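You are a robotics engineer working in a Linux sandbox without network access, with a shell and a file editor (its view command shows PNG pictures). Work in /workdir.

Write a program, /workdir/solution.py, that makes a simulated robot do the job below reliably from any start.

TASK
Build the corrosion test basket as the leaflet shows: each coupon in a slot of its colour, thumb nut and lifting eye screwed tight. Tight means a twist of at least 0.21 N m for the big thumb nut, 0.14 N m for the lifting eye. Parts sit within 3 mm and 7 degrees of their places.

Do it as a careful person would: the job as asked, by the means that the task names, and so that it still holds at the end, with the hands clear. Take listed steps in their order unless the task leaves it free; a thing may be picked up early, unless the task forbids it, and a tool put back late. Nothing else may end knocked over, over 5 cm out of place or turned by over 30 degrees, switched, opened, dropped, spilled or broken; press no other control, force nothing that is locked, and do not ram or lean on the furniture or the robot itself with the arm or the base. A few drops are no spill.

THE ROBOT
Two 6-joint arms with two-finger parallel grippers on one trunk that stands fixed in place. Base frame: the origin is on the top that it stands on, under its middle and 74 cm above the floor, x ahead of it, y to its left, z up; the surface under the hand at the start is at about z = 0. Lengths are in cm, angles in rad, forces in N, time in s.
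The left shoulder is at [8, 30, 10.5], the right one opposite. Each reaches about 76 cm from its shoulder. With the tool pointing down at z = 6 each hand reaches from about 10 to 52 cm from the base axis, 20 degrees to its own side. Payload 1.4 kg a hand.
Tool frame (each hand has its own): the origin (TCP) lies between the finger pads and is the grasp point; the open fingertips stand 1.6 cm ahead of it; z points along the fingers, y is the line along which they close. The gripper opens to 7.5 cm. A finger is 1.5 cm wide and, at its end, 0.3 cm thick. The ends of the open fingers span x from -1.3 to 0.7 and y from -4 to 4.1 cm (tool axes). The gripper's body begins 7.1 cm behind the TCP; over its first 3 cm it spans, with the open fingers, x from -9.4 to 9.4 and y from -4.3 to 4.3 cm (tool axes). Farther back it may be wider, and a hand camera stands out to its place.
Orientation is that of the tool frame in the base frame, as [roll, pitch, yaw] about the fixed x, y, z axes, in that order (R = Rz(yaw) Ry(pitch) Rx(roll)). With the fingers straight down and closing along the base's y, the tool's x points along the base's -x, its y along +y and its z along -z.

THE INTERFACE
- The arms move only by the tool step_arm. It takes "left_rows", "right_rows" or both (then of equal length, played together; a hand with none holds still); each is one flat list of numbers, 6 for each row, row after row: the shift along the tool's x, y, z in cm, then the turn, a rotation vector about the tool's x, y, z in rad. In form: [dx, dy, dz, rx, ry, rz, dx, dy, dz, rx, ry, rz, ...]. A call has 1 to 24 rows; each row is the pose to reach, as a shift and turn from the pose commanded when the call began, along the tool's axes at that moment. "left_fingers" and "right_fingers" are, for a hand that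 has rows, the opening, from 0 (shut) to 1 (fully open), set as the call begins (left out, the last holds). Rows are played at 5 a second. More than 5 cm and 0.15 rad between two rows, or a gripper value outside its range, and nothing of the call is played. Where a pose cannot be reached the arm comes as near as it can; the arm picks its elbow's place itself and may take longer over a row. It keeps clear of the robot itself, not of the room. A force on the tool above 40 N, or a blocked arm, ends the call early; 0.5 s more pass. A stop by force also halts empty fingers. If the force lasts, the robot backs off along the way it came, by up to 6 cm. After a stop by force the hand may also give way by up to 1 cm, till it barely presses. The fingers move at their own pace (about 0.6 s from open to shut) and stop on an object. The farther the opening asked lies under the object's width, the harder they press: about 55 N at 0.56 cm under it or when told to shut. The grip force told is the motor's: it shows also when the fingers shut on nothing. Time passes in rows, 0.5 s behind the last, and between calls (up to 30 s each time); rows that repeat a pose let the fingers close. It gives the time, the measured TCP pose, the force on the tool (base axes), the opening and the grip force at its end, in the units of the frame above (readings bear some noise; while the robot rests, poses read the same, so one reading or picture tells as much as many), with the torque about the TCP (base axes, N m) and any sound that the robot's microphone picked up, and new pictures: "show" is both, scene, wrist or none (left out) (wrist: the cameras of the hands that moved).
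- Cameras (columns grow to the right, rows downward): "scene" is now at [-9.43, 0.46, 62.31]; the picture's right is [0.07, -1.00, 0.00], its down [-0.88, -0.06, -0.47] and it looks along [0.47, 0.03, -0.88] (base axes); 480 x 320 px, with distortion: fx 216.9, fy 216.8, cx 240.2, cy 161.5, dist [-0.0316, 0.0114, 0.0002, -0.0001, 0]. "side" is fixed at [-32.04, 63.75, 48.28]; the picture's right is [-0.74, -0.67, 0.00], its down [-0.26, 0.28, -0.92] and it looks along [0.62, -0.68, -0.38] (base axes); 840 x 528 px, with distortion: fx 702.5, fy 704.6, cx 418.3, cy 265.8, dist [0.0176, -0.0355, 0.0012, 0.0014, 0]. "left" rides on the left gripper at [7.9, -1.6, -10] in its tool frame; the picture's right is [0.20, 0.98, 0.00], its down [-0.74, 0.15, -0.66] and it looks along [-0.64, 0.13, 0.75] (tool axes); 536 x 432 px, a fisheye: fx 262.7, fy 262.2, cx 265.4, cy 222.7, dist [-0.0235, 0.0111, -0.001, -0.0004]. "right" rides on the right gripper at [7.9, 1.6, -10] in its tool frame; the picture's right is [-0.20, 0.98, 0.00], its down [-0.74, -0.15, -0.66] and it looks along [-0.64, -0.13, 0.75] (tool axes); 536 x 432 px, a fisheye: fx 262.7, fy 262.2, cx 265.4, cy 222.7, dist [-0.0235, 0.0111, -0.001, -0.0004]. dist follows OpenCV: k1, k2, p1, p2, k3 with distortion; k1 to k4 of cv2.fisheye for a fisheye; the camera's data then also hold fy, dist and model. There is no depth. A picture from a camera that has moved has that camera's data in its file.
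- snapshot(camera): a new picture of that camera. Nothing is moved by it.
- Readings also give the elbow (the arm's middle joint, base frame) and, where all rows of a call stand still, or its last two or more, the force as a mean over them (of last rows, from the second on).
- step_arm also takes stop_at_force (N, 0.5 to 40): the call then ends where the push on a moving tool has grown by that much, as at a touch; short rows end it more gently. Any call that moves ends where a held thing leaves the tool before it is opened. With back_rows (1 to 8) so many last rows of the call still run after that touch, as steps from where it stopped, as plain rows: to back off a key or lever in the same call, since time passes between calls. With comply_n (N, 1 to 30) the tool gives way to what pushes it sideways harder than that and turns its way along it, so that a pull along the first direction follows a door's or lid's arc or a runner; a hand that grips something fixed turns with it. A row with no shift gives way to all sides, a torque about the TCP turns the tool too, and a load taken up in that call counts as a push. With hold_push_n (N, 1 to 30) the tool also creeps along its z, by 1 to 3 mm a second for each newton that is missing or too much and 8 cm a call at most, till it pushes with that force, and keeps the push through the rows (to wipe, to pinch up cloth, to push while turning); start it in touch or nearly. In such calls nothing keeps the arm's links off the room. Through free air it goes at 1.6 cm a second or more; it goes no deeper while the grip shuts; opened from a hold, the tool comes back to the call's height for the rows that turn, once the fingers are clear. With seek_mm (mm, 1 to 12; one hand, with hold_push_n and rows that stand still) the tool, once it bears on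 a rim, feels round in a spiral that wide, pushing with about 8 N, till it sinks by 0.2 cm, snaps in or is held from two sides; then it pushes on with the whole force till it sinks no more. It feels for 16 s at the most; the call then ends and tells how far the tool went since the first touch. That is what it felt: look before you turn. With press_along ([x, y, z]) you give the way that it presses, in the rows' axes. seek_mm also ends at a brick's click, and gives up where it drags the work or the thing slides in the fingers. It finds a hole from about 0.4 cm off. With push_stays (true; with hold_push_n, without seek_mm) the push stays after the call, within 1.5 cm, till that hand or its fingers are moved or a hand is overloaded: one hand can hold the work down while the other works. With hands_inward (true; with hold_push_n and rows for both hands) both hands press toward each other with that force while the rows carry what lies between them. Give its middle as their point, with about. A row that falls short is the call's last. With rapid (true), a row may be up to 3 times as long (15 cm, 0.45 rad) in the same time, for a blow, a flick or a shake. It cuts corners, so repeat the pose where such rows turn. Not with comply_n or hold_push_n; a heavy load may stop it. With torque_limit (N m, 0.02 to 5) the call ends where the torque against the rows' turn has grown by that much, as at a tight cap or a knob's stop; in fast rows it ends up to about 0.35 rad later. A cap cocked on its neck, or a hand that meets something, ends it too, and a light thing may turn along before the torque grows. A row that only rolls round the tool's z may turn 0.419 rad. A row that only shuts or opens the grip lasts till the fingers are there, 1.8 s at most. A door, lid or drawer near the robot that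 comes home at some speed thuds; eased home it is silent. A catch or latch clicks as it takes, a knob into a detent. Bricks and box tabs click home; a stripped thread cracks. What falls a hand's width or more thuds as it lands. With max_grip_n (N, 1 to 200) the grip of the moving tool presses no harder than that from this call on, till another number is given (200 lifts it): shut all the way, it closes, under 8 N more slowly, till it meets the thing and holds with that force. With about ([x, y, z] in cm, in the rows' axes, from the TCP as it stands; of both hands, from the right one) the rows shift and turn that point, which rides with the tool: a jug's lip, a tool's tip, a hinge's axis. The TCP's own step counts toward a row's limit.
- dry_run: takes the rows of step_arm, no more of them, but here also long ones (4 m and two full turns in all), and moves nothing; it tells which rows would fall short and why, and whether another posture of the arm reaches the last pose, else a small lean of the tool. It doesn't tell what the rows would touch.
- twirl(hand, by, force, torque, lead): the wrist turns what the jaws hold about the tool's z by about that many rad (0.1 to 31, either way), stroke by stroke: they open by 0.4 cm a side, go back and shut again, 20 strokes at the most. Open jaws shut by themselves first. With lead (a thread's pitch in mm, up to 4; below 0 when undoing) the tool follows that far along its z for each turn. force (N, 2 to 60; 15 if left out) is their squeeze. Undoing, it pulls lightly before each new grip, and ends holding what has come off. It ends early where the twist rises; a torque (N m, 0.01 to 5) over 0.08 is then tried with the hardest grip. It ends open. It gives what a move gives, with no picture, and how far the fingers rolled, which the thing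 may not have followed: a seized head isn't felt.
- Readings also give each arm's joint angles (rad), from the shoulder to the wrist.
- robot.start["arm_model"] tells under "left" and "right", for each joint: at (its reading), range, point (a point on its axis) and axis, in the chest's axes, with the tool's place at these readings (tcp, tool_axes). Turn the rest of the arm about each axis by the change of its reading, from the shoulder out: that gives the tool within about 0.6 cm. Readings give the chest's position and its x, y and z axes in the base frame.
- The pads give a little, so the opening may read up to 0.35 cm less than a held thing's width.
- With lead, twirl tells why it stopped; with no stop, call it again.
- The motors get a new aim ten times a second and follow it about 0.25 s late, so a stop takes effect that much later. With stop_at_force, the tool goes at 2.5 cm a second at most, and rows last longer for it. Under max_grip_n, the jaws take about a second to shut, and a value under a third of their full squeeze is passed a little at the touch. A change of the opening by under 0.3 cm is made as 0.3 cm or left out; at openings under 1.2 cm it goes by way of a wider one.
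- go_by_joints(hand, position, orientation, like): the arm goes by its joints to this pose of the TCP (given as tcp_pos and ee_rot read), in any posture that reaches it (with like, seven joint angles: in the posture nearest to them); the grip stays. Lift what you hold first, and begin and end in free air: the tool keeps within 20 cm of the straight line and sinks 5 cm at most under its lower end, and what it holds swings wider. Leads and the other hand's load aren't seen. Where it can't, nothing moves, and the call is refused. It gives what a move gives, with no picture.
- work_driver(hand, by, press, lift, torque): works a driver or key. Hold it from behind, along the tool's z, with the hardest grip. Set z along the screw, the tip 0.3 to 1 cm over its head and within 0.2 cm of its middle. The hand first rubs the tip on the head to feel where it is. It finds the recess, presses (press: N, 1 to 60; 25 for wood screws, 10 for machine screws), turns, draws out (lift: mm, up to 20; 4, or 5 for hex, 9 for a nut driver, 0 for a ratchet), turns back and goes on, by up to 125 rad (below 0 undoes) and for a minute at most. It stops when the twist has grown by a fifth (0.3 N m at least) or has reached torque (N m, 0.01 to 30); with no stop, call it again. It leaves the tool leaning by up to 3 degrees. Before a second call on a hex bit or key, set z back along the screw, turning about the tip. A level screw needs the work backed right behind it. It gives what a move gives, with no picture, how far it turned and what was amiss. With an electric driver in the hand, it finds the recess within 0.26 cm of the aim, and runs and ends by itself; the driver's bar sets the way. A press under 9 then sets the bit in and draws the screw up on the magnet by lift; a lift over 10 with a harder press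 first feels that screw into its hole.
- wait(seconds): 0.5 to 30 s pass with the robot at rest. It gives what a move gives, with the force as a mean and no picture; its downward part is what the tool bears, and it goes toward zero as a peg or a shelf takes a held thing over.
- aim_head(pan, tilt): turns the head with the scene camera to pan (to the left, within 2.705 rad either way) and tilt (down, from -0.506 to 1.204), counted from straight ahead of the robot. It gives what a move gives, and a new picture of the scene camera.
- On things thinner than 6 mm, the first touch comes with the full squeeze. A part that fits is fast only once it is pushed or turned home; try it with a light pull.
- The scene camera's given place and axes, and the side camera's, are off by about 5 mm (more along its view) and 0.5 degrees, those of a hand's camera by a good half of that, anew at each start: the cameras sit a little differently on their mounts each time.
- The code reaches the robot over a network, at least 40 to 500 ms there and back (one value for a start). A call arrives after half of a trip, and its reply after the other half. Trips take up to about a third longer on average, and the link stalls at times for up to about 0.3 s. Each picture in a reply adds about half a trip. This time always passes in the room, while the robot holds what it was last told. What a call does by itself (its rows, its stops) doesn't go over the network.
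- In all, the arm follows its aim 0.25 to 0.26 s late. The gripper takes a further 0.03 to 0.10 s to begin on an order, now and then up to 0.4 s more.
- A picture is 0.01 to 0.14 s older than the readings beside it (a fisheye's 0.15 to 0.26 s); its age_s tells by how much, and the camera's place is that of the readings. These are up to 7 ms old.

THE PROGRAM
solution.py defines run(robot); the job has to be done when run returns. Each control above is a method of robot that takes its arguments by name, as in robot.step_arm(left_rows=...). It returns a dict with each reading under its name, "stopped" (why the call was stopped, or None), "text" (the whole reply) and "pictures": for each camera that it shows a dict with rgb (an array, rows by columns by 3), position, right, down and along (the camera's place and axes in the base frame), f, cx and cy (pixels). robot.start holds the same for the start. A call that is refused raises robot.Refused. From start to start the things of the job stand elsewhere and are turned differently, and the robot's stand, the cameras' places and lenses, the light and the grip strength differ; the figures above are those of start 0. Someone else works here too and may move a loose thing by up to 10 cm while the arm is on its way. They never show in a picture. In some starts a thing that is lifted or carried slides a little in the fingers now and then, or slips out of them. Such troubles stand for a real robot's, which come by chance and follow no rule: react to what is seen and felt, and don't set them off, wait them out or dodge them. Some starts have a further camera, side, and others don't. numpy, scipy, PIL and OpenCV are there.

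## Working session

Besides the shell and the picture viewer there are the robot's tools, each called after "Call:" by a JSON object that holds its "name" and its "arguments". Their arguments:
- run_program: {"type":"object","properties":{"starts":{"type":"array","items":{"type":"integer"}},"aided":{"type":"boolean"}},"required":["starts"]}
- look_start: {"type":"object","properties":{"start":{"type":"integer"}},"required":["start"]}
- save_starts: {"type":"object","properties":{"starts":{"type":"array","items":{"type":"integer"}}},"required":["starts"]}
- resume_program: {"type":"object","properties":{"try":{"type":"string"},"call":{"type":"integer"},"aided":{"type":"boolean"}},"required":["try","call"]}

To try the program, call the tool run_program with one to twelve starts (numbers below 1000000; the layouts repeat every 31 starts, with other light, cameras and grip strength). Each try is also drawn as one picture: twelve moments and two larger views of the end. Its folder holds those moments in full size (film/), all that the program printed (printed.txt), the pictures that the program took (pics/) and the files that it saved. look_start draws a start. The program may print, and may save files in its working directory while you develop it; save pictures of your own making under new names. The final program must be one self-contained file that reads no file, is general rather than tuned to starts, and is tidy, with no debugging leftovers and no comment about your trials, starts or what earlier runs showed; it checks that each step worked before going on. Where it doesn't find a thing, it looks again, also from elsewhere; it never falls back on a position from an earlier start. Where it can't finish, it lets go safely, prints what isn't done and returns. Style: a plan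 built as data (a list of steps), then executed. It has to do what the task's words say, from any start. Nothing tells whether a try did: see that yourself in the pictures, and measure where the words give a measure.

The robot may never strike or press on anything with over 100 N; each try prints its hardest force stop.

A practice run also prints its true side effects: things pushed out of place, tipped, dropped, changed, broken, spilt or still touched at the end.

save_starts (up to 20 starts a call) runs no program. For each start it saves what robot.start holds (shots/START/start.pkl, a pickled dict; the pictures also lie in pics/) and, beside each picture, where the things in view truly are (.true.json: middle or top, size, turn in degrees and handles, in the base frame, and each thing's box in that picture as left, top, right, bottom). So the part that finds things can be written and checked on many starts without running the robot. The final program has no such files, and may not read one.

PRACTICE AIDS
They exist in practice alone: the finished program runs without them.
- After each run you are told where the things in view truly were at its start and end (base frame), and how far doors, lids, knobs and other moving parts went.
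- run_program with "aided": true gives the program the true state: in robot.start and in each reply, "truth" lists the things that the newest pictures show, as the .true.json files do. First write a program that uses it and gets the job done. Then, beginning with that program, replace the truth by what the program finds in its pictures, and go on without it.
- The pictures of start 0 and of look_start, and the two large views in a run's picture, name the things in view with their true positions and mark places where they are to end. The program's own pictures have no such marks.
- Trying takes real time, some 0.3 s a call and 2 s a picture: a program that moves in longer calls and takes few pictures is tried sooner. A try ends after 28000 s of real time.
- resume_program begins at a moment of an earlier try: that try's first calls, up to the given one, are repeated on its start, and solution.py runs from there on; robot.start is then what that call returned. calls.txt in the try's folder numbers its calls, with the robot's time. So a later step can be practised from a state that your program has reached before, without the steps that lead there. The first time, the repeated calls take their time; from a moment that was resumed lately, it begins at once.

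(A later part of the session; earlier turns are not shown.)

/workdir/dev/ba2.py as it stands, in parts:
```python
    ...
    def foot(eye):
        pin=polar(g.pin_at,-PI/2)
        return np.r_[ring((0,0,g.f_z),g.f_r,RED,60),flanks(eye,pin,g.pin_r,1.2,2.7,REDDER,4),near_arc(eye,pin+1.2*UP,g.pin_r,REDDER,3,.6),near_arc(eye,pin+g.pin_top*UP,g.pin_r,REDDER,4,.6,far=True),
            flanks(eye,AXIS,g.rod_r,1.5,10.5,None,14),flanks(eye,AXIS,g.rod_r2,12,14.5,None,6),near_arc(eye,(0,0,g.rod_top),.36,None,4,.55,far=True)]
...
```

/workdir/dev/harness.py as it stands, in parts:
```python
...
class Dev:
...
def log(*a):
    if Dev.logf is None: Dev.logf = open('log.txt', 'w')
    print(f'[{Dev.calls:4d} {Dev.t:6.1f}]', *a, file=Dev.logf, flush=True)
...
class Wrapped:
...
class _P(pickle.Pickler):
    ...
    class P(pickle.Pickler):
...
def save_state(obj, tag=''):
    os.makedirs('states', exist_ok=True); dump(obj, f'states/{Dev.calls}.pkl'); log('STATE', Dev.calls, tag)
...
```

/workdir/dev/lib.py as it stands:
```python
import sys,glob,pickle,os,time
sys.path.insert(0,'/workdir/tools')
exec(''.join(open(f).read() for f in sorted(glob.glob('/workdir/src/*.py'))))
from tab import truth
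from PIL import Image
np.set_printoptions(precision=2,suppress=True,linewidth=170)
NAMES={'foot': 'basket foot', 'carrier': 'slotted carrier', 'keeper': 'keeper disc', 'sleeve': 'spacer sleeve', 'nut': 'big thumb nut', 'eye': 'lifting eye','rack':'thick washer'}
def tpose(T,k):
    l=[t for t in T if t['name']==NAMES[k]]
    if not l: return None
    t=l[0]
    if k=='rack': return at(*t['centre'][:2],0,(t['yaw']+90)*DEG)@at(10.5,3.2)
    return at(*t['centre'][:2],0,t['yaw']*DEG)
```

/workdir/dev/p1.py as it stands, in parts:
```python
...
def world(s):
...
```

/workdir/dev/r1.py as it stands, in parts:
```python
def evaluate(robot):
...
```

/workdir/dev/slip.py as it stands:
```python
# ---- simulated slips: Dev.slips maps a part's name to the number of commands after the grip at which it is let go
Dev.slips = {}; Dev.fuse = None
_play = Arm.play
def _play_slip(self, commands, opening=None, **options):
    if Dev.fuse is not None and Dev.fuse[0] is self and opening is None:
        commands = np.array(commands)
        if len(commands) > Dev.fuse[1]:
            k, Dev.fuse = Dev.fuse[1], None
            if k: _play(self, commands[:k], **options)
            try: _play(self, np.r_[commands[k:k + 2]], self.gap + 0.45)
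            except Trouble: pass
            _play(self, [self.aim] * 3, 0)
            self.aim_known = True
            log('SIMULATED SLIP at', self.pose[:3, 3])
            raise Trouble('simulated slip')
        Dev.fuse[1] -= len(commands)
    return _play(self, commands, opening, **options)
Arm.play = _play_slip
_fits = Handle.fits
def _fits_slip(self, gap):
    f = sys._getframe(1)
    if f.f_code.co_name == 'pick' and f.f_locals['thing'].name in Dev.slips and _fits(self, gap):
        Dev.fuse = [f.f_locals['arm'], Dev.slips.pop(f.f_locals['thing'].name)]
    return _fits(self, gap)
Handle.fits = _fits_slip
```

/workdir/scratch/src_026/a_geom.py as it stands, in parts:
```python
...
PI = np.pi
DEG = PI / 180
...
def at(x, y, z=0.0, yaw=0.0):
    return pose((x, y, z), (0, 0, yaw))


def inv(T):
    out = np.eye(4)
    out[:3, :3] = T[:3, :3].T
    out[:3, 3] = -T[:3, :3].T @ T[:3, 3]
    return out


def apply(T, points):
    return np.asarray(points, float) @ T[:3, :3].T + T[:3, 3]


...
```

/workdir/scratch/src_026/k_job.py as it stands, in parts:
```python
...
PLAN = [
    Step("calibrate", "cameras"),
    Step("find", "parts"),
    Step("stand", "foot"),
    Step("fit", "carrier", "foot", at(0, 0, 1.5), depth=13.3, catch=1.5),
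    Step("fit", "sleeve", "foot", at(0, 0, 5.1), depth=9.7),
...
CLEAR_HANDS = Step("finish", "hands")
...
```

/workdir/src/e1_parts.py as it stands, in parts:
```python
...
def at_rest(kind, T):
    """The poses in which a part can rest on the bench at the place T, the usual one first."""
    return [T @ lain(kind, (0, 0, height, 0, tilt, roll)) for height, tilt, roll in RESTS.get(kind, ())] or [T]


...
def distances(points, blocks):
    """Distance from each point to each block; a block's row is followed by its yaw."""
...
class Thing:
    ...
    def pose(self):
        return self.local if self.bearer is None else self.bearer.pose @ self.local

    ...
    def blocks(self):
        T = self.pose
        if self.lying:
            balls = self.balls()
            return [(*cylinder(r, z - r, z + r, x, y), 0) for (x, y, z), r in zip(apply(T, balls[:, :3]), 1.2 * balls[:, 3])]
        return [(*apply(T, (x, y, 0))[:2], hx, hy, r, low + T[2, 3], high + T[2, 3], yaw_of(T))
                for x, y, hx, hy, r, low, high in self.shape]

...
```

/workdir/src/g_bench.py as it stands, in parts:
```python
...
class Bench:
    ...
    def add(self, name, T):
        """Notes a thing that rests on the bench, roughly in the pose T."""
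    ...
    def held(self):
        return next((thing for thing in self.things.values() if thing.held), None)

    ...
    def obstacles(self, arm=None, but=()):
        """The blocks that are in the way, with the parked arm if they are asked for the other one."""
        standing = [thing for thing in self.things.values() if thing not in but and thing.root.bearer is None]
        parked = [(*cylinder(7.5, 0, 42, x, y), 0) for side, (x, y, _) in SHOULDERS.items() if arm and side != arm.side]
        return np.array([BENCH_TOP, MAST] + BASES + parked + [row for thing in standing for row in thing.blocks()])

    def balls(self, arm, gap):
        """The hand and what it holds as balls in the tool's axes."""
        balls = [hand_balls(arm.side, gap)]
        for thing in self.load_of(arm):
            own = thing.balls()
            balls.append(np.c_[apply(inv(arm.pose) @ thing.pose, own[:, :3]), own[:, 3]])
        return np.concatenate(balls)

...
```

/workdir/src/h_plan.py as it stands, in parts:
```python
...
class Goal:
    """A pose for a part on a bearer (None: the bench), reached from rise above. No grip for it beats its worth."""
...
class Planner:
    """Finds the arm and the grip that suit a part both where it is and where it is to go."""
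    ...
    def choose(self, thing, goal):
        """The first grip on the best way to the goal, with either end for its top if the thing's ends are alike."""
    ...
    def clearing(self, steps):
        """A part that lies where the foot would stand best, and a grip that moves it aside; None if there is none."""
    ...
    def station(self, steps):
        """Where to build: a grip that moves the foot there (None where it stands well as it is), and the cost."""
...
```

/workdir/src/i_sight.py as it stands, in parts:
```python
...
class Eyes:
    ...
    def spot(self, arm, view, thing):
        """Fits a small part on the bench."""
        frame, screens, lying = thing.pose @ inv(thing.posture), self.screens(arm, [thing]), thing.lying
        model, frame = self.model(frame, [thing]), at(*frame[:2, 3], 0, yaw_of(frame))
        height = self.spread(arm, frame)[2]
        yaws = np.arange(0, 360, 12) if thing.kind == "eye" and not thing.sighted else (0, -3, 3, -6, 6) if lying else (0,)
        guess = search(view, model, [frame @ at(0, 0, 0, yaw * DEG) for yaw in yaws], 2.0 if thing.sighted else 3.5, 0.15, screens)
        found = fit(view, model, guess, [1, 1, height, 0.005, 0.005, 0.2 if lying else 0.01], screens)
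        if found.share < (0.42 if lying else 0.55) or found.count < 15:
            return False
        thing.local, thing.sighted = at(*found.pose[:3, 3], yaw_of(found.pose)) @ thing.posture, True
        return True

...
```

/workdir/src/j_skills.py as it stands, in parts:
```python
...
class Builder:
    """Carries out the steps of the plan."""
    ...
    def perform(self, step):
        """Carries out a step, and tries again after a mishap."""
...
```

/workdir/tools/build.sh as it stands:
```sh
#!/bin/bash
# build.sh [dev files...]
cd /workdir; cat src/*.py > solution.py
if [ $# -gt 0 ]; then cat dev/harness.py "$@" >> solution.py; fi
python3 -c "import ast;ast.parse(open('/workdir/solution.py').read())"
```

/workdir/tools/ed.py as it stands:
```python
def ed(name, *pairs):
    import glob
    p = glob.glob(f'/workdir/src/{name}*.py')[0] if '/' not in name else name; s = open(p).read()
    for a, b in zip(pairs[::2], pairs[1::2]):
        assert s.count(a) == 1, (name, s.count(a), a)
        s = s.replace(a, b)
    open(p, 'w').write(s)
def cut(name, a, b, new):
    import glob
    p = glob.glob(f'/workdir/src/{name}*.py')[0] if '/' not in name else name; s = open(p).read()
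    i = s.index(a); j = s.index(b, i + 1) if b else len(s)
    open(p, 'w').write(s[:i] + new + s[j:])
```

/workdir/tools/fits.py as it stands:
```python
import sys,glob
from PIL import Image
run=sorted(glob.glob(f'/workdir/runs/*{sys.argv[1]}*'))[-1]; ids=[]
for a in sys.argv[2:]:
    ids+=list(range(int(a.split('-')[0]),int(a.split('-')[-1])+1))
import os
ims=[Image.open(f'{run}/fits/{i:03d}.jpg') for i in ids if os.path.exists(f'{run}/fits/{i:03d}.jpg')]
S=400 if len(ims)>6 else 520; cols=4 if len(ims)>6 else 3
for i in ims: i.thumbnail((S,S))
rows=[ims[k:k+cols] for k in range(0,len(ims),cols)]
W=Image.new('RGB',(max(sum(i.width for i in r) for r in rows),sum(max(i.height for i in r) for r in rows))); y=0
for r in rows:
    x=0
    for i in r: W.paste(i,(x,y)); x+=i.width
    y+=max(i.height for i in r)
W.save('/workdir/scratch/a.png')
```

View /workdir/scratch/a.png

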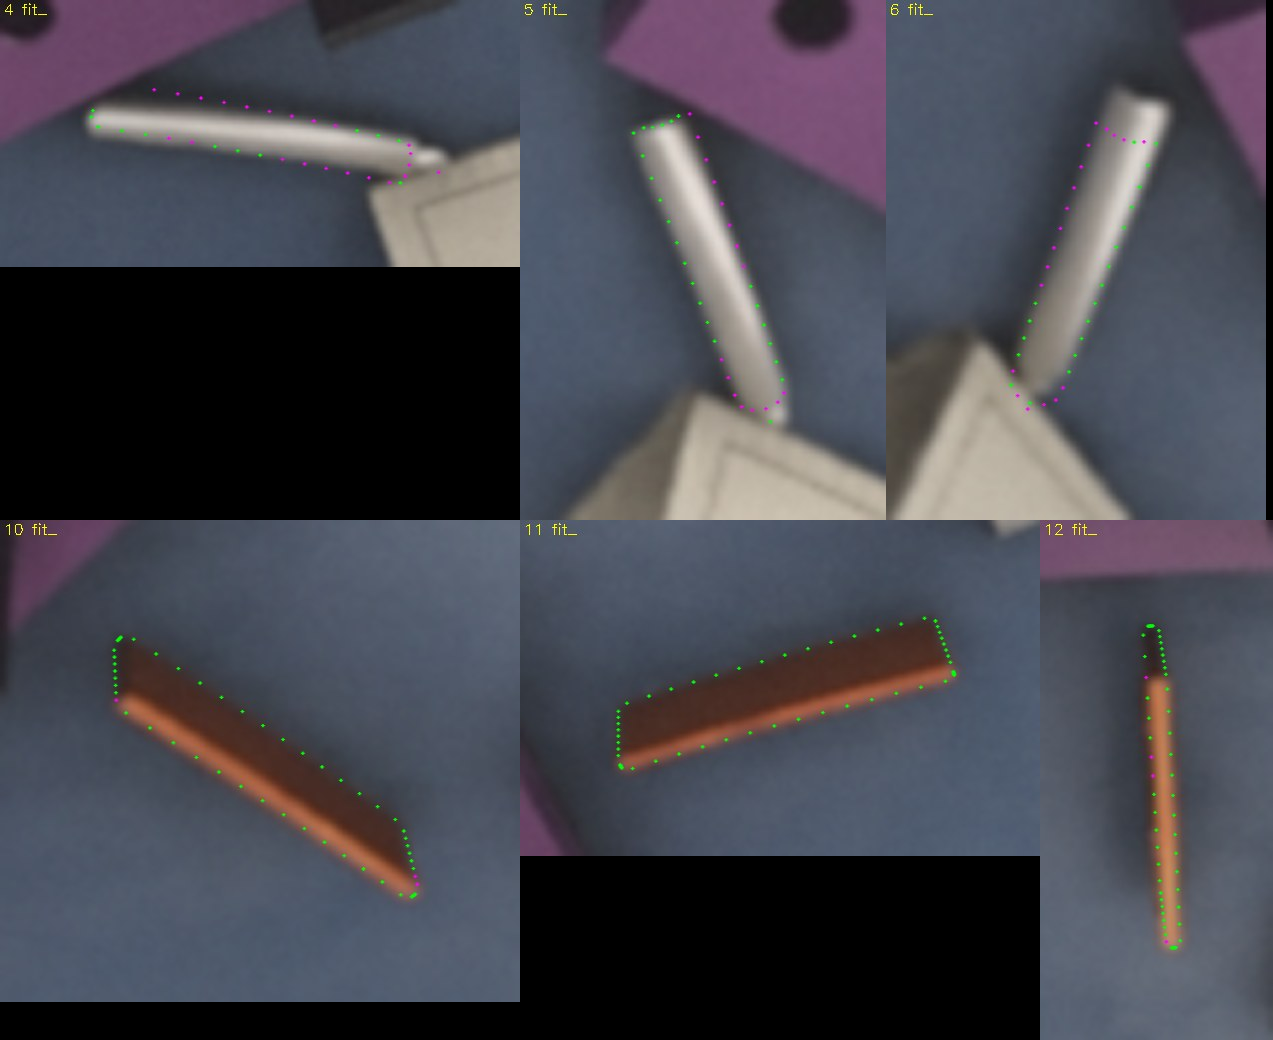

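```bash
cd /workdir && PYTHONPATH=tools python3 - <<'E'
from ed import *
ed('i_', '''found.share < (0.42 if lying else 0.55)''','''found.share < {"guard": 0.33, "eye": 0.42}.get(thing.kind, 0.55)''')
E
cat > dev/p3.py <<'E'
exec(open('/workdir/dev/p1.py').read().split("if __name__")[0])
rng=np.random.default_rng(int(sys.argv[1]))
for s in map(int,sys.argv[1:]):
    b=world(s); P=Planner(b); steps=PLAN[3:]; foot=b.things['foot']
    g,c=P.station(steps); n=0
    while c>20 and n<3 and (cl:=P.clearing(steps)): cl[0].local=cl[1].goal; g,c=P.station(steps); n+=1
    if g: foot.local=g.goal
    for st in steps:
        t=b.things[st.part]; goal=b.things[st.on].pose@st.seat
        if st.action=='fit' and t.kind in ('sleeve','coupon','guard') and (t.kind=='sleeve' or rng.random()<.6):
            src=t.pose[:2,3]; keep=(t.local,t.bearer,t.posture)
            for _ in range(50):
                xy=src+(goal[:2,3]-src)*rng.uniform(0,1)+rng.normal(0,3,2); T=at_rest(t.kind,at(*xy,0,rng.uniform(0,2*PI)))[-1 if t.kind=='sleeve' else 0]
                own=t.balls(); pts=apply(T,own[:,:3]); blocks=b.obstacles(but=[t])[1:]; blocks[:,5]=0
                if (distances(pts,blocks).min(1)-own[:,3]).min()>0.2 and xy[0]>10: break
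            b.add(t.name,T); t0=time.time(); G=lambda: Goal(goal,b.things[st.on],st.depth+.8); out=f'{s} {t.name} at {xy} yaw {np.arctan2(T[1,2],T[0,2])/DEG:.0f} gap {(distances(pts,blocks).min(1)-own[:,3]).min():.1f} goal {goal[:2,3]} : '
            for _ in range(4):
                g=P.choose(t,G())
                if not g.merit: out+='NONE'; break
                lean=lambda T: np.arccos(-(T@g.hold)[2,2])/DEG
                out+=f'{g.arm.side[0]}{g.merit:.1f} w{g.handle.width} ({lean(t.pose):.0f}>{lean(g.goal):.0f}) {g.bearer.name if g.bearer else "bench"}; '
                if g.bearer is b.things[st.on]: break
                if g.bearer: t.local,t.bearer=inv(g.bearer.pose)@g.goal,g.bearer
                else: b.add(t.name,g.goal)
            print(out,f'{time.time()-t0:.1f}s',flush=True); t.posture=np.eye(4)
        t.local,t.bearer=st.seat,b.things[st.on]
E
for s in "0 1" "2 3" "4 5" "6 7"; do python3 dev/p3.py $s > "scratch/p3_${s// /_}.txt" 2>&1 & done; wait; cat scratch/p3_*.txt | cut -c1-200
```

```text
0 sleeve at [ 16.76 -14.19] yaw -89 gap 3.1 goal [18.  -1.5] : r2.0 w1.8 (25>65) foot;  0.0s
0 coupon 2 at [30.56 -4.51] yaw -150 gap 3.1 goal [15.78  1.34] : l2.2 w2.0 (40>50) rack; r2.6 w0.3 (0>0) carrier;  0.1s
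0 coupon 4 at [29.23 -5.87] yaw -111 gap 1.2 goal [16.65 -4.84] : l1.6 w2.0 (33>57) rack; r2.3 w0.3 (35>35) carrier;  0.2s
0 coupon 5 at [23.04 -6.99] yaw -139 gap 0.5 goal [20.22 -4.34] : NONE 7.1s
0 guard rod 1 at [16.4  -8.38] yaw -31 gap 0.2 goal [13.73  0.22] : r0.8 w1.0 (15>15) bench; r2.2 w1.0 (40>50) rack; r2.6 w1.0 (0>0) carrier;  2.0s
0 guard rod 3 at [31.16 -5.04] yaw -166 gap 4.2 goal [21.62  1.33] : l2.0 w1.0 (33>57) carrier;  0.1s
1 sleeve at [ 34.25 -23.37] yaw -159 gap 5.2 goal [30.  6.] : r2.2 w1.8 (40>50) foot;  0.6s
1 coupon 1 at [19.17  2.39] yaw -179 gap 1.8 goal [31.75  2.85] : l1.9 w2.0 (0>0) bench; l2.2 w2.0 (40>50) carrier;  0.7s
1 coupon 2 at [39.77  1.47] yaw 117 gap 1.6 goal [33.6   5.94] : l1.8 w2.0 (25>25) bench; l2.1 w2.0 (25>65) carrier;  0.6s
1 guard rod 2 at [37.33 -1.29] yaw 153 gap 0.6 goal [26.06  8.37] : l1.8 w1.0 (0>0) bench; r2.1 w1.0 (40>50) carrier;  0.5s
1 guard rod 3 at [ 41.56 -19.7 ] yaw -43 gap 1.5 goal [29.92  1.4 ] : r1.9 w1.0 (0>0) bench; r2.2 w1.0 (40>50) carrier;  0.5s
2 sleeve at [27.58  8.01] yaw -57 gap 4.7 goal [18.   1.5] : l2.1 w1.8 (33>57) foot;  0.0s
2 coupon 3 at [24.81 -2.34] yaw 51 gap 0.7 goal [20.06  4.45] : l2.1 w2.0 (25>65) carrier;  3.7s
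2 coupon 4 at [27.66 -3.07] yaw -171 gap 1.4 goal [16.48  4.76] : l1.8 w2.0 (0>0) bench; l2.2 w2.0 (40>50) rack; r2.6 w0.3 (5>5) carrier;  0.8s
2 coupon 5 at [28.57 -0.94] yaw -54 gap 1.8 goal [14.41  1.81] : l1.8 w2.0 (0>0) bench; l2.2 w2.0 (40>50) rack; r2.6 w0.3 (5>5) carrier;  0.9s
2 coupon 6 at [34.4   1.65] yaw -174 gap 6.6 goal [15.94 -1.45] : l1.7 w2.0 (0>0) bench; l2.0 w2.0 (40>50) rack; l2.4 w0.3 (10>10) carrier;  1.0s
2 guard rod 1 at [24.53 -5.05] yaw 176 gap 0.6 goal [22.17  3.44] : NONE 2.0s
2 guard rod 3 at [49.08 -7.29] yaw -2 gap 1.7 goal [17.6  -3.08] : r1.8 w1.0 (15>15) bench; l2.1 w1.0 (40>50) rack; r2.5 w1.0 (10>10) carrier;  0.9s
3 sleeve at [38.86 -0.19] yaw -114 gap 5.2 goal [25.1 -2. ] : l2.2 w1.8 (40>50) foot;  0.3s
3 coupon 1 at [21.09 -8.83] yaw 132 gap 0.6 goal [25.29  1.6 ] : r0.4 w2.0 (25>25) bench; r2.2 w2.0 (40>50) rack; r2.6 w0.3 (5>5) carrier;  2.8s
3 coupon 2 at [ 15.32 -13.14] yaw 22 gap 1.1 goal [22.08 -0.04] : r2.0 w2.0 (25>65) carrier;  0.2s
3 coupon 4 at [30.62 -9.51] yaw 22 gap 2.0 goal [24.91 -5.6 ] : r2.0 w2.0 (40>50) rack; r2.3 w0.3 (35>35) carrier;  0.2s
3 coupon 5 at [35.94 -6.22] yaw -144 gap 3.3 goal [28.12 -3.96] : l1.9 w2.0 (0>0) bench; l2.2 w2.0 (40>50) carrier;  0.3s
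4 sleeve at [28.52 -9.8 ] yaw -42 gap 1.3 goal [22.8 -2.5] : r1.9 w1.8 (15>15) bench; l2.2 w1.8 (40>50) foot;  1.0s
4 coupon 1 at [ 24.08 -11.54] yaw 36 gap 1.1 goal [22.11  1.03] : r2.1 w2.0 (40>50) rack; r2.6 w0.3 (5>5) carrier;  0.3s
4 coupon 2 at [ 30.34 -11.19] yaw 153 gap 1.9 goal [19.4  -1.33] : l1.8 w2.0 (15>15) bench; r2.1 w2.0 (40>50) rack; r2.6 w0.3 (0>0) carrier;  0.7s
4 coupon 3 at [ 25.69 -14.29] yaw -10 gap 0.3 goal [20.08 -4.86] : r2.2 w2.0 (40>50) carrier;  3.4s
4 coupon 6 at [ 39.56 -10.68] yaw 132 gap 2.0 goal [25.52 -0.14] : r1.9 w2.0 (40>50) rack; r2.6 w0.3 (5>5) carrier;  0.5s
4 guard rod 1 at [ 30.09 -11.77] yaw -37 gap 1.9 goal [18.28 -3.38] : r1.9 w1.0 (15>15) bench; r2.2 w1.0 (40>50) rack; r2.6 w1.0 (0>0) carrier;  0.6s
4 guard rod 3 at [34.9  -5.63] yaw 137 gap 3.1 goal [24.3   1.85] : l1.9 w1.0 (0>0) bench; l2.2 w1.0 (40>50) carrier;  0.6s
5 sleeve at [25.83  1.34] yaw -101 gap 1.4 goal [22.   9.7] : r2.1 w1.8 (33>57) foot;  0.6s
5 coupon 2 at [28.37 -0.73] yaw -94 gap 1.4 goal [20.04  6.68] : r2.0 w2.0 (33>57) carrier;  0.1s
5 coupon 5 at [38.54  2.11] yaw -117 gap 4.3 goal [23.96 12.72] : l1.9 w2.0 (40>50) rack; l2.5 w0.3 (10>10) carrier;  0.5s
5 guard rod 1 at [29.41 -1.85] yaw -131 gap 0.7 goal [21.76  5.11] : r1.7 w1.0 (33>57) carrier;  0.1s
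5 guard rod 2 at [37.36  2.9 ] yaw -83 gap 2.9 goal [26.1  11.79] : r1.7 w1.0 (33>57) rack; r2.4 w1.0 (20>20) carrier;  0.3s
6 sleeve at [18.23 -2.18] yaw -167 gap 2.4 goal [16.5  7.5] : l1.8 w1.8 (33>57) foot;  0.0s
6 coupon 1 at [25.86  1.75] yaw 136 gap 1.4 goal [13.04  6.51] : r1.8 w2.0 (15>15) bench; r2.1 w2.0 (25>65) carrier;  0.6s
6 coupon 2 at [22.14  0.58] yaw -131 gap 1.8 goal [15.63  4.01] : l1.8 w2.0 (25>65) rack; l2.5 w0.3 (10>10) carrier;  0.1s
6 coupon 3 at [25.84  5.01] yaw -14 gap 0.2 goal [19.09  5.  ] : l1.9 w2.0 (15>15) bench; l2.2 w2.0 (40>50) carrier;  0.7s
6 coupon 4 at [26.69  1.34] yaw -69 gap 1.7 goal [19.96  8.49] : l1.6 w2.0 (0>0) bench; r1.9 w2.0 (40>50) rack; l2.5 w0.3 (10>10) carrier;  1.0s
6 guard rod 2 at [33.08  3.62] yaw 71 gap 4.0 goal [19.7  10.81] : l2.1 w1.0 (33>57) carrier;  0.1s
6 guard rod 3 at [28.78  3.68] yaw 91 gap 3.7 goal [12.04  8.61] : l2.2 w1.0 (40>50) carrier;  0.1s
7 sleeve at [16.54 -5.13] yaw 27 gap 3.1 goal [25.  2.] : l2.0 w1.8 (25>65) foot;  0.5s
7 coupon 5 at [33.49 -4.97] yaw -30 gap 0.2 goal [26.96  5.02] : l1.8 w2.0 (0>0) bench; l2.1 w2.0 (40>50) rack; r2.5 w0.3 (10>10) carrier;  4.9s
7 coupon 6 at [36.39 -4.86] yaw 156 gap 0.6 goal [23.37  5.21] : l1.8 w2.0 (0>0) bench; l2.1 w2.0 (40>50) rack; r2.5 w0.3 (10>10) carrier;  4.0s
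7 guard rod 3 at [34.4  -3.97] yaw 173 gap 1.6 goal [21.14  4.51] : l1.9 w1.0 (0>0) bench; r1.9 w1.0 (40>50) carrier;  0.4s
```

```bash
cd /workdir && cat > dev/r4.py <<'E'
def go_on(robot, b, first):
    for step in PLAN[first:]:
        try:
            save_state(b, f'{PLAN.index(step)} {step.action} {step.part}')
            b.perform(step)
        except Exception as e:
            log(traceback.format_exc()); print('FAIL', step.action, step.part, repr(e))
            if not isinstance(e, Trouble) or b.bench.held() or step.part.split()[0] not in ('coupon', 'guard', 'washer'): break
    else:
        b.perform(CLEAR_HANDS); save_state(b, 'end')
        e = evaluate(robot); log('EVAL', e); print(e)
    print('t', Dev.t, 'calls', Dev.calls)
def run(robot):
    rng = np.random.default_rng(int(abs(robot.start['left_tcp_pos'][0]) * 1000 + robot.start['right_tcp_pos'][2] * 100))
    names = ['sleeve', *[f'coupon {i + 1}' for i in rng.choice(6, 2, replace=False)], f'guard rod {rng.integers(1, 4)}', 'washer', 'nut', 'eye']
    Dev.slips = {n: int(rng.integers(7, 17)) for n in names}; print(Dev.slips)
    robot = Wrapped(robot); go_on(robot, Builder(robot, PLAN), 0)
E
tools/build.sh dev/trace.py dev/r1.py dev/slip.py dev/r4.py
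```

```text
(no output)
```

Call:
{"name": "run_program", "arguments": {"starts": [1,29,3,5], "aided": true}}

```text
start 1: the program ran to its end; ended at 2091 s after 831 calls; force stops 0; side effects: none; picture: runs/028_start1/film.png
truly, at the start (base frame, cm): basket foot middle [21.1, 18.2, 7.4], turned -76.0 degrees; slotted carrier middle [41.5, 16.2, 1.8], turned -55.0 degrees; keeper disc middle [47.9, 35.9, 1.2], turned 127.0 degrees; copper coupon middle [25.0, -3.8, 3.9], turned -101.0 degrees; brass coupon middle [41.5, -6.9, 3.9], turned -101.0 degrees; steel coupon middle [33.2, -5.3, 3.9], turned -101.0 degrees; copper coupon middle [37.3, -6.1, 3.9], turned -101.0 degrees; brass coupon middle [29.1, -4.6, 3.9], turned -101.0 degrees; steel coupon middle [45.6, -7.7, 3.9], turned -101.0 degrees; guard rod middle [36.2, -12.2, 4.5], turned -101.0 degrees; guard rod middle [40.3, -13.0, 4.5], turned -101.0 degrees; guard rod middle [44.4, -13.8, 4.5], turned -101.0 degrees; spacer sleeve middle [37.0, -21.5, 2.0], turned -148.0 degrees; thick washer middle [23.8, -9.9, 3.1], turned -101.0 degrees; big thumb nut middle [38.9, -29.8, 0.7], turned -137.0 degrees; lifting eye middle [9.9, -0.6, 0.8], turned 122.0 degrees
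truly, at the end (base frame, cm): basket foot middle [14.1, -9.3, 7.4], turned -107.0 degrees; slotted carrier middle [14.1, -9.3, 3.4], turned -107.0 degrees; keeper disc middle [14.1, -9.3, 10.4], turned 13.0 degrees; copper coupon middle [12.9, -12.7, 5.5], turned -107.0 degrees; brass coupon middle [11.6, -6.8, 5.5], turned -47.0 degrees; steel coupon middle [17.7, -8.7, 5.5], turned -167.0 degrees; copper coupon middle [20.6, -4.7, 0.8], turned 179.0 degrees; brass coupon middle [20.8, -9.4, 0.9], turned 169.0 degrees; steel coupon middle [10.7, -10.2, 5.5], turned -167.0 degrees; guard rod middle [18.5, -10.6, 6.1], turned -77.0 degrees; guard rod middle [14.9, -2.7, 4.1], turned -78.0 degrees; guard rod middle [10.7, -12.4, 6.1], turned -32.0 degrees; spacer sleeve middle [14.1, -9.3, 7.2], turned -28.0 degrees; thick washer middle [14.0, -9.3, 11.8], turned -145.0 degrees; big thumb nut middle [38.1, -30.4, 0.7], turned -137.0 degrees; lifting eye middle [9.9, -0.6, 0.8], turned 122.0 degrees
{'sleeve': 13, 'coupon 4': 13, 'coupon 2': 13, 'guard rod 2': 15, 'washer': 11, 'nut': 8, 'eye': 8}
FAIL fit coupon 2 Trouble('cannot find the coupon 2')
FAIL fit coupon 4 Trouble('no grip suits the coupon 4')
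FAIL fit guard rod 2 Trouble('no grip suits the guard rod 2')
FAIL fit nut Trouble('no grip suits the nut')
t 2090.0 calls 831

start 29: the program ran to its end; ended at 1260 s after 684 calls; force stops 0; side effects: none; picture: runs/028_start29/film.png
truly, at the start (base frame, cm): basket foot middle [36.6, 10.3, 7.4], turned -120.0 degrees; slotted carrier middle [14.9, 13.4, 1.8], turned -128.0 degrees; keeper disc middle [34.9, 28.2, 1.2], turned 132.0 degrees; copper coupon middle [23.1, -13.7, 3.9], turned -74.0 degrees; brass coupon middle [39.2, -9.0, 3.9], turned -74.0 degrees; steel coupon middle [31.1, -11.4, 3.9], turned -74.0 degrees; copper coupon middle [35.2, -10.2, 3.9], turned -74.0 degrees; brass coupon middle [27.1, -12.5, 3.9], turned -74.0 degrees; steel coupon middle [43.3, -7.9, 3.9], turned -74.0 degrees; guard rod middle [36.9, -16.2, 4.5], turned -74.0 degrees; guard rod middle [40.9, -15.0, 4.5], turned -74.0 degrees; guard rod middle [45.0, -13.9, 4.5], turned -74.0 degrees; spacer sleeve middle [49.2, 3.6, 2.0], turned 158.0 degrees; thick washer middle [24.8, -19.6, 3.1], turned -74.0 degrees; big thumb nut middle [54.1, -15.4, 0.7], turned -30.0 degrees; lifting eye middle [6.5, -6.7, 0.8], turned -168.0 degrees
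truly, at the end (base frame, cm): basket foot middle [28.8, 11.7, 7.4], turned -106.0 degrees; slotted carrier middle [28.8, 11.8, 3.4], turned -105.0 degrees; keeper disc middle [28.8, 11.7, 10.8], turned 136.0 degrees; copper coupon middle [27.9, 8.3, 5.5], turned -105.0 degrees; brass coupon middle [26.2, 14.2, 5.5], turned 135.0 degrees; steel coupon middle [32.3, 12.9, 5.5], turned 15.0 degrees; copper coupon middle [29.8, 15.3, 5.5], turned -105.0 degrees; brass coupon middle [37.6, 4.4, 0.2], turned -136.0 degrees; steel coupon middle [25.3, 11.0, 5.5], turned 14.0 degrees; guard rod middle [33.3, 10.5, 6.1], turned -91.0 degrees; guard rod middle [27.6, 16.2, 6.1], turned -150.0 degrees; guard rod middle [25.5, 8.5, 6.0], turned -77.0 degrees; spacer sleeve middle [28.8, 11.7, 7.2], turned -109.0 degrees; thick washer middle [28.9, 11.7, 12.2], turned -54.0 degrees; big thumb nut middle [54.0, -15.4, 0.7], turned -30.0 degrees; lifting eye middle [6.5, -6.7, 0.8], turned -168.0 degrees
{'sleeve': 7, 'coupon 2': 16, 'coupon 5': 13, 'guard rod 3': 10, 'washer': 14, 'nut': 10, 'eye': 16}
FAIL fit coupon 2 Trouble('the coupon 2 is not seen in its place')
FAIL fit washer Trouble('the washer is not seen in its place')
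FAIL fit nut Trouble('no grip suits the nut')
t 1259.7 calls 684

start 3: the program ran to its end; ended at 839 s after 345 calls; force stops 0; side effects: none; picture: runs/028_start3/film.png
truly, at the start (base frame, cm): basket foot middle [25.1, -2.0, 7.4], turned 87.0 degrees; slotted carrier middle [20.8, 18.8, 1.8], turned -108.0 degrees; keeper disc middle [40.1, 25.0, 1.2], turned 38.0 degrees; copper coupon middle [19.9, -16.9, 3.9], turned -86.0 degrees; brass coupon middle [36.7, -15.8, 3.9], turned -86.0 degrees; steel coupon middle [28.3, -16.3, 3.9], turned -86.0 degrees; copper coupon middle [32.5, -16.0, 3.9], turned -86.0 degrees; brass coupon middle [24.1, -16.6, 3.9], turned -86.0 degrees; steel coupon middle [40.8, -15.5, 3.9], turned -86.0 degrees; guard rod middle [32.9, -22.2, 4.5], turned -86.0 degrees; guard rod middle [37.1, -22.0, 4.5], turned -86.0 degrees; guard rod middle [41.2, -21.7, 4.5], turned -86.0 degrees; spacer sleeve middle [48.1, 4.7, 2.0], turned -55.0 degrees; thick washer middle [20.3, -23.1, 3.1], turned -86.0 degrees; big thumb nut middle [44.6, -5.8, 0.7], turned -91.0 degrees; lifting eye middle [35.5, -34.6, 0.8], turned -84.0 degrees
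truly, at the end (base frame, cm): basket foot middle [25.1, -2.0, 7.4], turned 87.0 degrees; slotted carrier middle [25.1, -2.0, 3.4], turned 87.0 degrees; keeper disc middle [40.1, 25.0, 1.2], turned 38.0 degrees; copper coupon middle [19.9, -16.9, 3.9], turned -86.0 degrees; brass coupon middle [36.7, -15.8, 3.9], turned -86.0 degrees; steel coupon middle [28.3, -16.3, 3.9], turned -86.0 degrees; copper coupon middle [32.5, -16.0, 3.9], turned -86.0 degrees; brass coupon middle [24.1, -16.6, 3.9], turned -86.0 degrees; steel coupon middle [40.8, -15.5, 3.9], turned -86.0 degrees; guard rod middle [32.9, -22.2, 4.5], turned -86.0 degrees; guard rod middle [37.1, -22.0, 4.5], turned -86.0 degrees; guard rod middle [41.2, -21.7, 4.5], turned -86.0 degrees; spacer sleeve middle [39.4, -3.1, 0.9], turned -160.0 degrees; thick washer middle [20.3, -23.1, 3.1], turned -86.0 degrees; big thumb nut middle [44.6, -5.8, 0.7], turned -91.0 degrees; lifting eye middle [35.5, -34.6, 0.8], turned -84.0 degrees
{'sleeve': 15, 'coupon 1': 9, 'coupon 5': 8, 'guard rod 1': 9, 'washer': 10, 'nut': 12, 'eye': 9}
FAIL fit sleeve Trouble('cannot find the sleeve')
t 838.6 calls 345

start 5: the program ran to its end; ended at 913 s after 315 calls; force stops 0; side effects: none; picture: runs/028_start5/film.png
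truly, at the start (base frame, cm): basket foot middle [22.0, 9.7, 7.4], turned 177.0 degrees; slotted carrier middle [23.8, 29.4, 1.8], turned 120.0 degrees; keeper disc middle [43.3, 32.2, 1.2], turned -77.0 degrees; copper coupon middle [27.7, -8.2, 3.9], turned -90.0 degrees; brass coupon middle [44.5, -8.1, 3.9], turned -90.0 degrees; steel coupon middle [36.1, -8.2, 3.9], turned -90.0 degrees; copper coupon middle [40.3, -8.2, 3.9], turned -90.0 degrees; brass coupon middle [31.9, -8.2, 3.9], turned -90.0 degrees; steel coupon middle [48.7, -8.1, 3.9], turned -90.0 degrees; guard rod middle [40.3, -14.4, 4.5], turned -90.0 degrees; guard rod middle [44.5, -14.3, 4.5], turned -90.0 degrees; guard rod middle [48.7, -14.3, 4.5], turned -90.0 degrees; spacer sleeve middle [16.9, -7.2, 2.0], turned -116.0 degrees; thick washer middle [27.7, -14.4, 3.1], turned -90.0 degrees; big thumb nut middle [36.3, 11.4, 0.7], turned 60.0 degrees; lifting eye middle [18.8, -12.8, 0.8], turned -1.0 degrees
truly, at the end (base frame, cm): basket foot middle [18.0, 2.6, 7.4], turned -153.0 degrees; slotted carrier middle [18.1, 2.5, 3.4], turned -153.0 degrees; keeper disc middle [43.3, 32.2, 1.2], turned -77.0 degrees; copper coupon middle [27.7, -8.2, 3.9], turned -90.0 degrees; brass coupon middle [44.5, -8.1, 3.9], turned -90.0 degrees; steel coupon middle [36.1, -8.2, 3.9], turned -90.0 degrees; copper coupon middle [40.3, -8.2, 3.9], turned -90.0 degrees; brass coupon middle [31.9, -8.2, 3.9], turned -90.0 degrees; steel coupon middle [48.7, -8.1, 3.9], turned -90.0 degrees; guard rod middle [40.3, -14.4, 4.5], turned -90.0 degrees; guard rod middle [44.5, -14.3, 4.5], turned -90.0 degrees; guard rod middle [48.7, -14.3, 4.5], turned -90.0 degrees; spacer sleeve middle [15.1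, 3.8, 4.3], turned -147.0 degrees; thick washer middle [27.7, -14.4, 3.1], turned -90.0 degrees; big thumb nut middle [36.3, 11.4, 0.7], turned 60.0 degrees; lifting eye middle [18.8, -12.8, 0.8], turned -1.0 degrees
{'sleeve': 15, 'coupon 3': 9, 'coupon 2': 13, 'guard rod 2': 15, 'washer': 15, 'nut': 10, 'eye': 13}
FAIL fit sleeve Trouble('cannot get hold of the sleeve')
t 912.5 calls 315
```

```bash
cd /workdir; cat tools/L.sh tools/S.sh; W=210 tools/S.sh 028_start3 "SIMULATED" 45
```

```text
#!/bin/bash
# L.sh run [from-line] [count]: compact log
f=$(ls -d /workdir/runs/*$1 | tail -1)/log.txt
sed -E 's/ +/ /g; s/\[ /[/g; s/ \]/]/g; s/=route \[\[.*\]\] (left|right) to/go \1/' $f | tail -n +${2:-1} | head -${3:-1000} | cut -c1-${W:-230}
#!/bin/bash
# S.sh run state-pattern [count]: log from the line that matches
W=${W:-200} /workdir/tools/L.sh $1 | awk -v p="$2" 'index($0,p){f=1} f' | grep -v "^\[[0-9. ]*\] \.*\(go \|look_at\|locate\|review\|fetch\)" | head -${3:-60}
[65 149.3] SIMULATED SLIP at [31.49 -1.8 20.77]
[65 149.3] TROUBLE simulated slip
[65 149.3] recover <fit sleeve>
[66 151.2] .=fingers None tcp [31.48 -1.8 20.84] lean 31 gap 3.01 F [0.6 -1.9 1.2] lag [-6 -9 -7 7 -5 3]
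[67 153.0] .hunt sleeve
[72 166.2] ..inspect sleeve [39.45 -2.75]
[80 193.3] ...=find [[37.96 -1.33 0.9],0.87] 
[80 193.3] fit28 spot_sleeve share 0.26 n 16 moved [0.04 0.06 -0.11 -0.01 0. 4.91]
[80 193.3] ...=see False left sleeve est [37.96 -1.33 0.9] yaw 18.6 tilt 90.0 TRUE [39.4, -3.1, 0.9] z0 -0.1 yaw -160.0 tilt 90
[82 196.1] fit29 sight_rack share 0.89 n 223 moved [-0.07 -0.13 -0.11 -0.09 0.26 -0.26]
[82 196.1] fit30 sight_foot share 0.91 n 127 moved [-0.03 -0.01 -0. -0.18 0.21 0.07]
[82 196.1] fit31 spot_sleeve share 0.19 n 12 moved [-0.04 0.15 -0.07 -0. -0. -0.62]
[82 196.1] ....=see False left sleeve est [37.96 -1.33 0.9] yaw 18.6 tilt 90.0 TRUE [39.4, -3.1, 0.9] z0 -0.1 yaw -160.0 tilt 90
[85 199.8] fit32 sight_rack share 0.81 n 246 moved [-0.08 -0.12 -0.06 -0.05 0.66 -0.09]
[85 199.8] fit33 sight_foot share 0.84 n 233 moved [-0.14 0.02 0.01 0.48 0.38 0.09]
[85 199.8] fit34 spot_sleeve share 0.21 n 13 moved [0.03 0.19 -0.06 -0. 0. 5.47]
[85 199.8] ....=see False left sleeve est [37.96 -1.33 0.9] yaw 18.6 tilt 90.0 TRUE [39.4, -3.1, 0.9] z0 -0.1 yaw -160.0 tilt 90
[86 199.8] ..=inspect None sleeve est [37.96 -1.33 0.9] yaw 18.6 tilt 90.0 TRUE [39.4, -3.1, 0.9] z0 -0.1 yaw -160.0 tilt 90
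[86 199.8] ..inspect sleeve [32.11 -1.84]
[90 205.6] ...=find [[37.02 -1.27 1.5],0.31] 
[90 205.6] fit35 spot_sleeve share 0.13 n 8 moved [-0.15 -0.1 -0.04 0.02 -0. 0.]
[90 205.6] ...=see False left sleeve est [37.02 -1.27 1.5] yaw -156.3 tilt 0.0 TRUE [39.4, -3.1, 0.9] z0 -0.1 yaw -160.0 tilt 90
[92 211.1] fit36 sight_rack share 0.90 n 286 moved [-0.04 -0.14 -0.12 0.1 0.2 -0.28]
[92 211.1] fit37 sight_foot share 0.93 n 180 moved [-0.09 -0.04 -0.04 -0.12 0.52 -0.02]
[92 211.1] fit38 spot_sleeve share 0.18 n 11 moved [-0.04 -0.1 0. 0.03 -0.02 -0.]
[92 211.1] ....=see False left sleeve est [37.02 -1.27 1.5] yaw -156.3 tilt 0.0 TRUE [39.4, -3.1, 0.9] z0 -0.1 yaw -160.0 tilt 90
[95 214.8] fit39 sight_foot share 0.83 n 228 moved [-0.07 0.06 0.03 0.33 0.31 0.17]
[95 214.8] fit40 spot_sleeve share 0.21 n 13 moved [-0.12 0.13 -0.05 0.03 -0.04 0.]
[95 214.8] ....=see False left sleeve est [37.02 -1.27 1.5] yaw -156.3 tilt 0.0 TRUE [39.4, -3.1, 0.9] z0 -0.1 yaw -160.0 tilt 90
[96 214.8] ..=inspect None sleeve est [37.02 -1.27 1.5] yaw -156.3 tilt 0.0 TRUE [39.4, -3.1, 0.9] z0 -0.1 yaw -160.0 tilt 90
[113 267.7] TROUBLE cannot find the sleeve
[113 267.7] recover <fit sleeve>
[113 267.7] fit <fit sleeve>
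[114 267.7] ..pick sleeve grip(2.3 left w1.8 lean -30/30 to foot)
[119 286.7] fit41 sight_rack share 0.94 n 103 moved [-0.04 0.05 0.24 -0.31 -0.06 -0.18]
[119 286.7] fit42 sight_foot share 0.90 n 232 moved [-0. -0.02 0.13 0.16 0.36 -0.08]
[119 286.7] fit43 spot_sleeve share 0.00 n 0 moved [0. 0. 0. 0. 0. 0.]
[119 286.7] ...=see False left sleeve est [32.11 -1.84 0.] yaw 0.0 tilt 0.0 TRUE [39.4, -3.1, 0.9] z0 -0.1 yaw -160.0 tilt 90
[122 293.8] fit44 sight_rack share 0.83 n 222 moved [-0.06 -0.07 0.05 -0.22 0.5 -0.24]
[122 293.8] fit45 sight_foot share 0.85 n 209 moved [-0.14 0.08 -0.1 0.27 0.36 -0.1]
[122 293.8] fit46 spot_sleeve share 0.28 n 10 moved [0.02 -0.06 -0.05 0.03 0.01 0.]
[122 293.8] .....=see False left sleeve est [32.11 -1.84 0.] yaw 0.0 tilt 0.0 TRUE [39.4, -3.1, 0.9] z0 -0.1 yaw -160.0 tilt 90
[125 297.3] fit47 sight_foot share 0.81 n 193 moved [-0.17 0.08 0.01 0.54 0.22 0.19]
[125 297.3] fit48 spot_sleeve share 0.20 n 10 moved [-0.13 -0.38 0.01 0.02 -0. 0.]
[125 297.3] .....=see False left sleeve est [32.11 -1.84 0.] yaw 0.0 tilt 0.0 TRUE [39.4, -3.1, 0.9] z0 -0.1 yaw -160.0 tilt 90
```

```bash
cd /workdir && python3 tools/fits.py 028_start3 28 31 34 35; W=200 tools/L.sh 028_start3 | grep -E "=see" | head -12
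```

```text
[11 24.2] ..=see True left keeper est [39.72 24.8 -0.01] yaw 37.4 tilt 0.1 TRUE [40.1, 25.0, 1.2] z0 0.0 yaw 38.0 tilt 0
[13 27.6] ..=see True left carrier est [20.14 18.75 0.01] yaw -108.6 tilt 0.2 TRUE [20.8, 18.8, 1.8] z0 0.0 yaw -108.0 tilt 0
[15 31.3] ..=see True left foot est [24.55 -2.1 0.2] yaw 85.8 tilt 0.3 TRUE [25.1, -2.0, 7.4] z0 0.0 yaw 87.0 tilt 0
[17 35.6] ..=see True left sleeve est [47.4 4.65 -0.28] yaw 0.0 tilt 0.0 TRUE [48.1, 4.7, 2.0] z0 0.0 yaw -55.0 tilt 0
[19 39.0] ..=see True left rack est [29.91 -19.37 0.02] yaw 3.1 tilt 0.0
[21 45.1] ..=see True left nut est [43.86 -5.85 -0.14] yaw 0.0 tilt 0.0 TRUE [44.6, -5.8, 0.7] z0 0.0 yaw -91.0 tilt 0
[25 61.0] ..=see True right eye est [37.12 -34.66 1.21] yaw -85.1 tilt 103.0 TRUE [35.5, -34.6, 0.8] z0 -0.7 yaw -84.0 tilt 104
[32 83.7] ...=see True left carrier est [20.22 18.53 -0.03] yaw -108.6 tilt 0.1 TRUE [20.8, 18.8, 1.8] z0 0.0 yaw -108.0 tilt 0
[39 99.5] ...=see True left carrier est [19.17 6.84 16.34] yaw 86.5 tilt 0.4 inhand [-1.18 0.02 3.54] TRUE [19.5, 7.1, 17.7] z0 15.8 yaw 87.0 tilt 1
[39 99.5] ...=see True left foot est [24.57 -2.43 0.18] yaw 87.6 tilt 0.3 TRUE [25.1, -2.0, 7.4] z0 0.0 yaw 87.0 tilt 0
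[54 126.4] ..=see True left foot est [24.44 -2.38 0.39] yaw 87.2 tilt 0.5 TRUE [25.1, -2.0, 7.4] z0 0.0 yaw 87.0 tilt 0
[54 126.4] .=see True left carrier est [24.45 -2.37 1.89] yaw 87.2 tilt 0.5 local [0. 0. 1.5 0. 0. 0.] TRUE [25.1, -2.0, 3.4] z0 1.6 yaw 87.0 tilt 0
```

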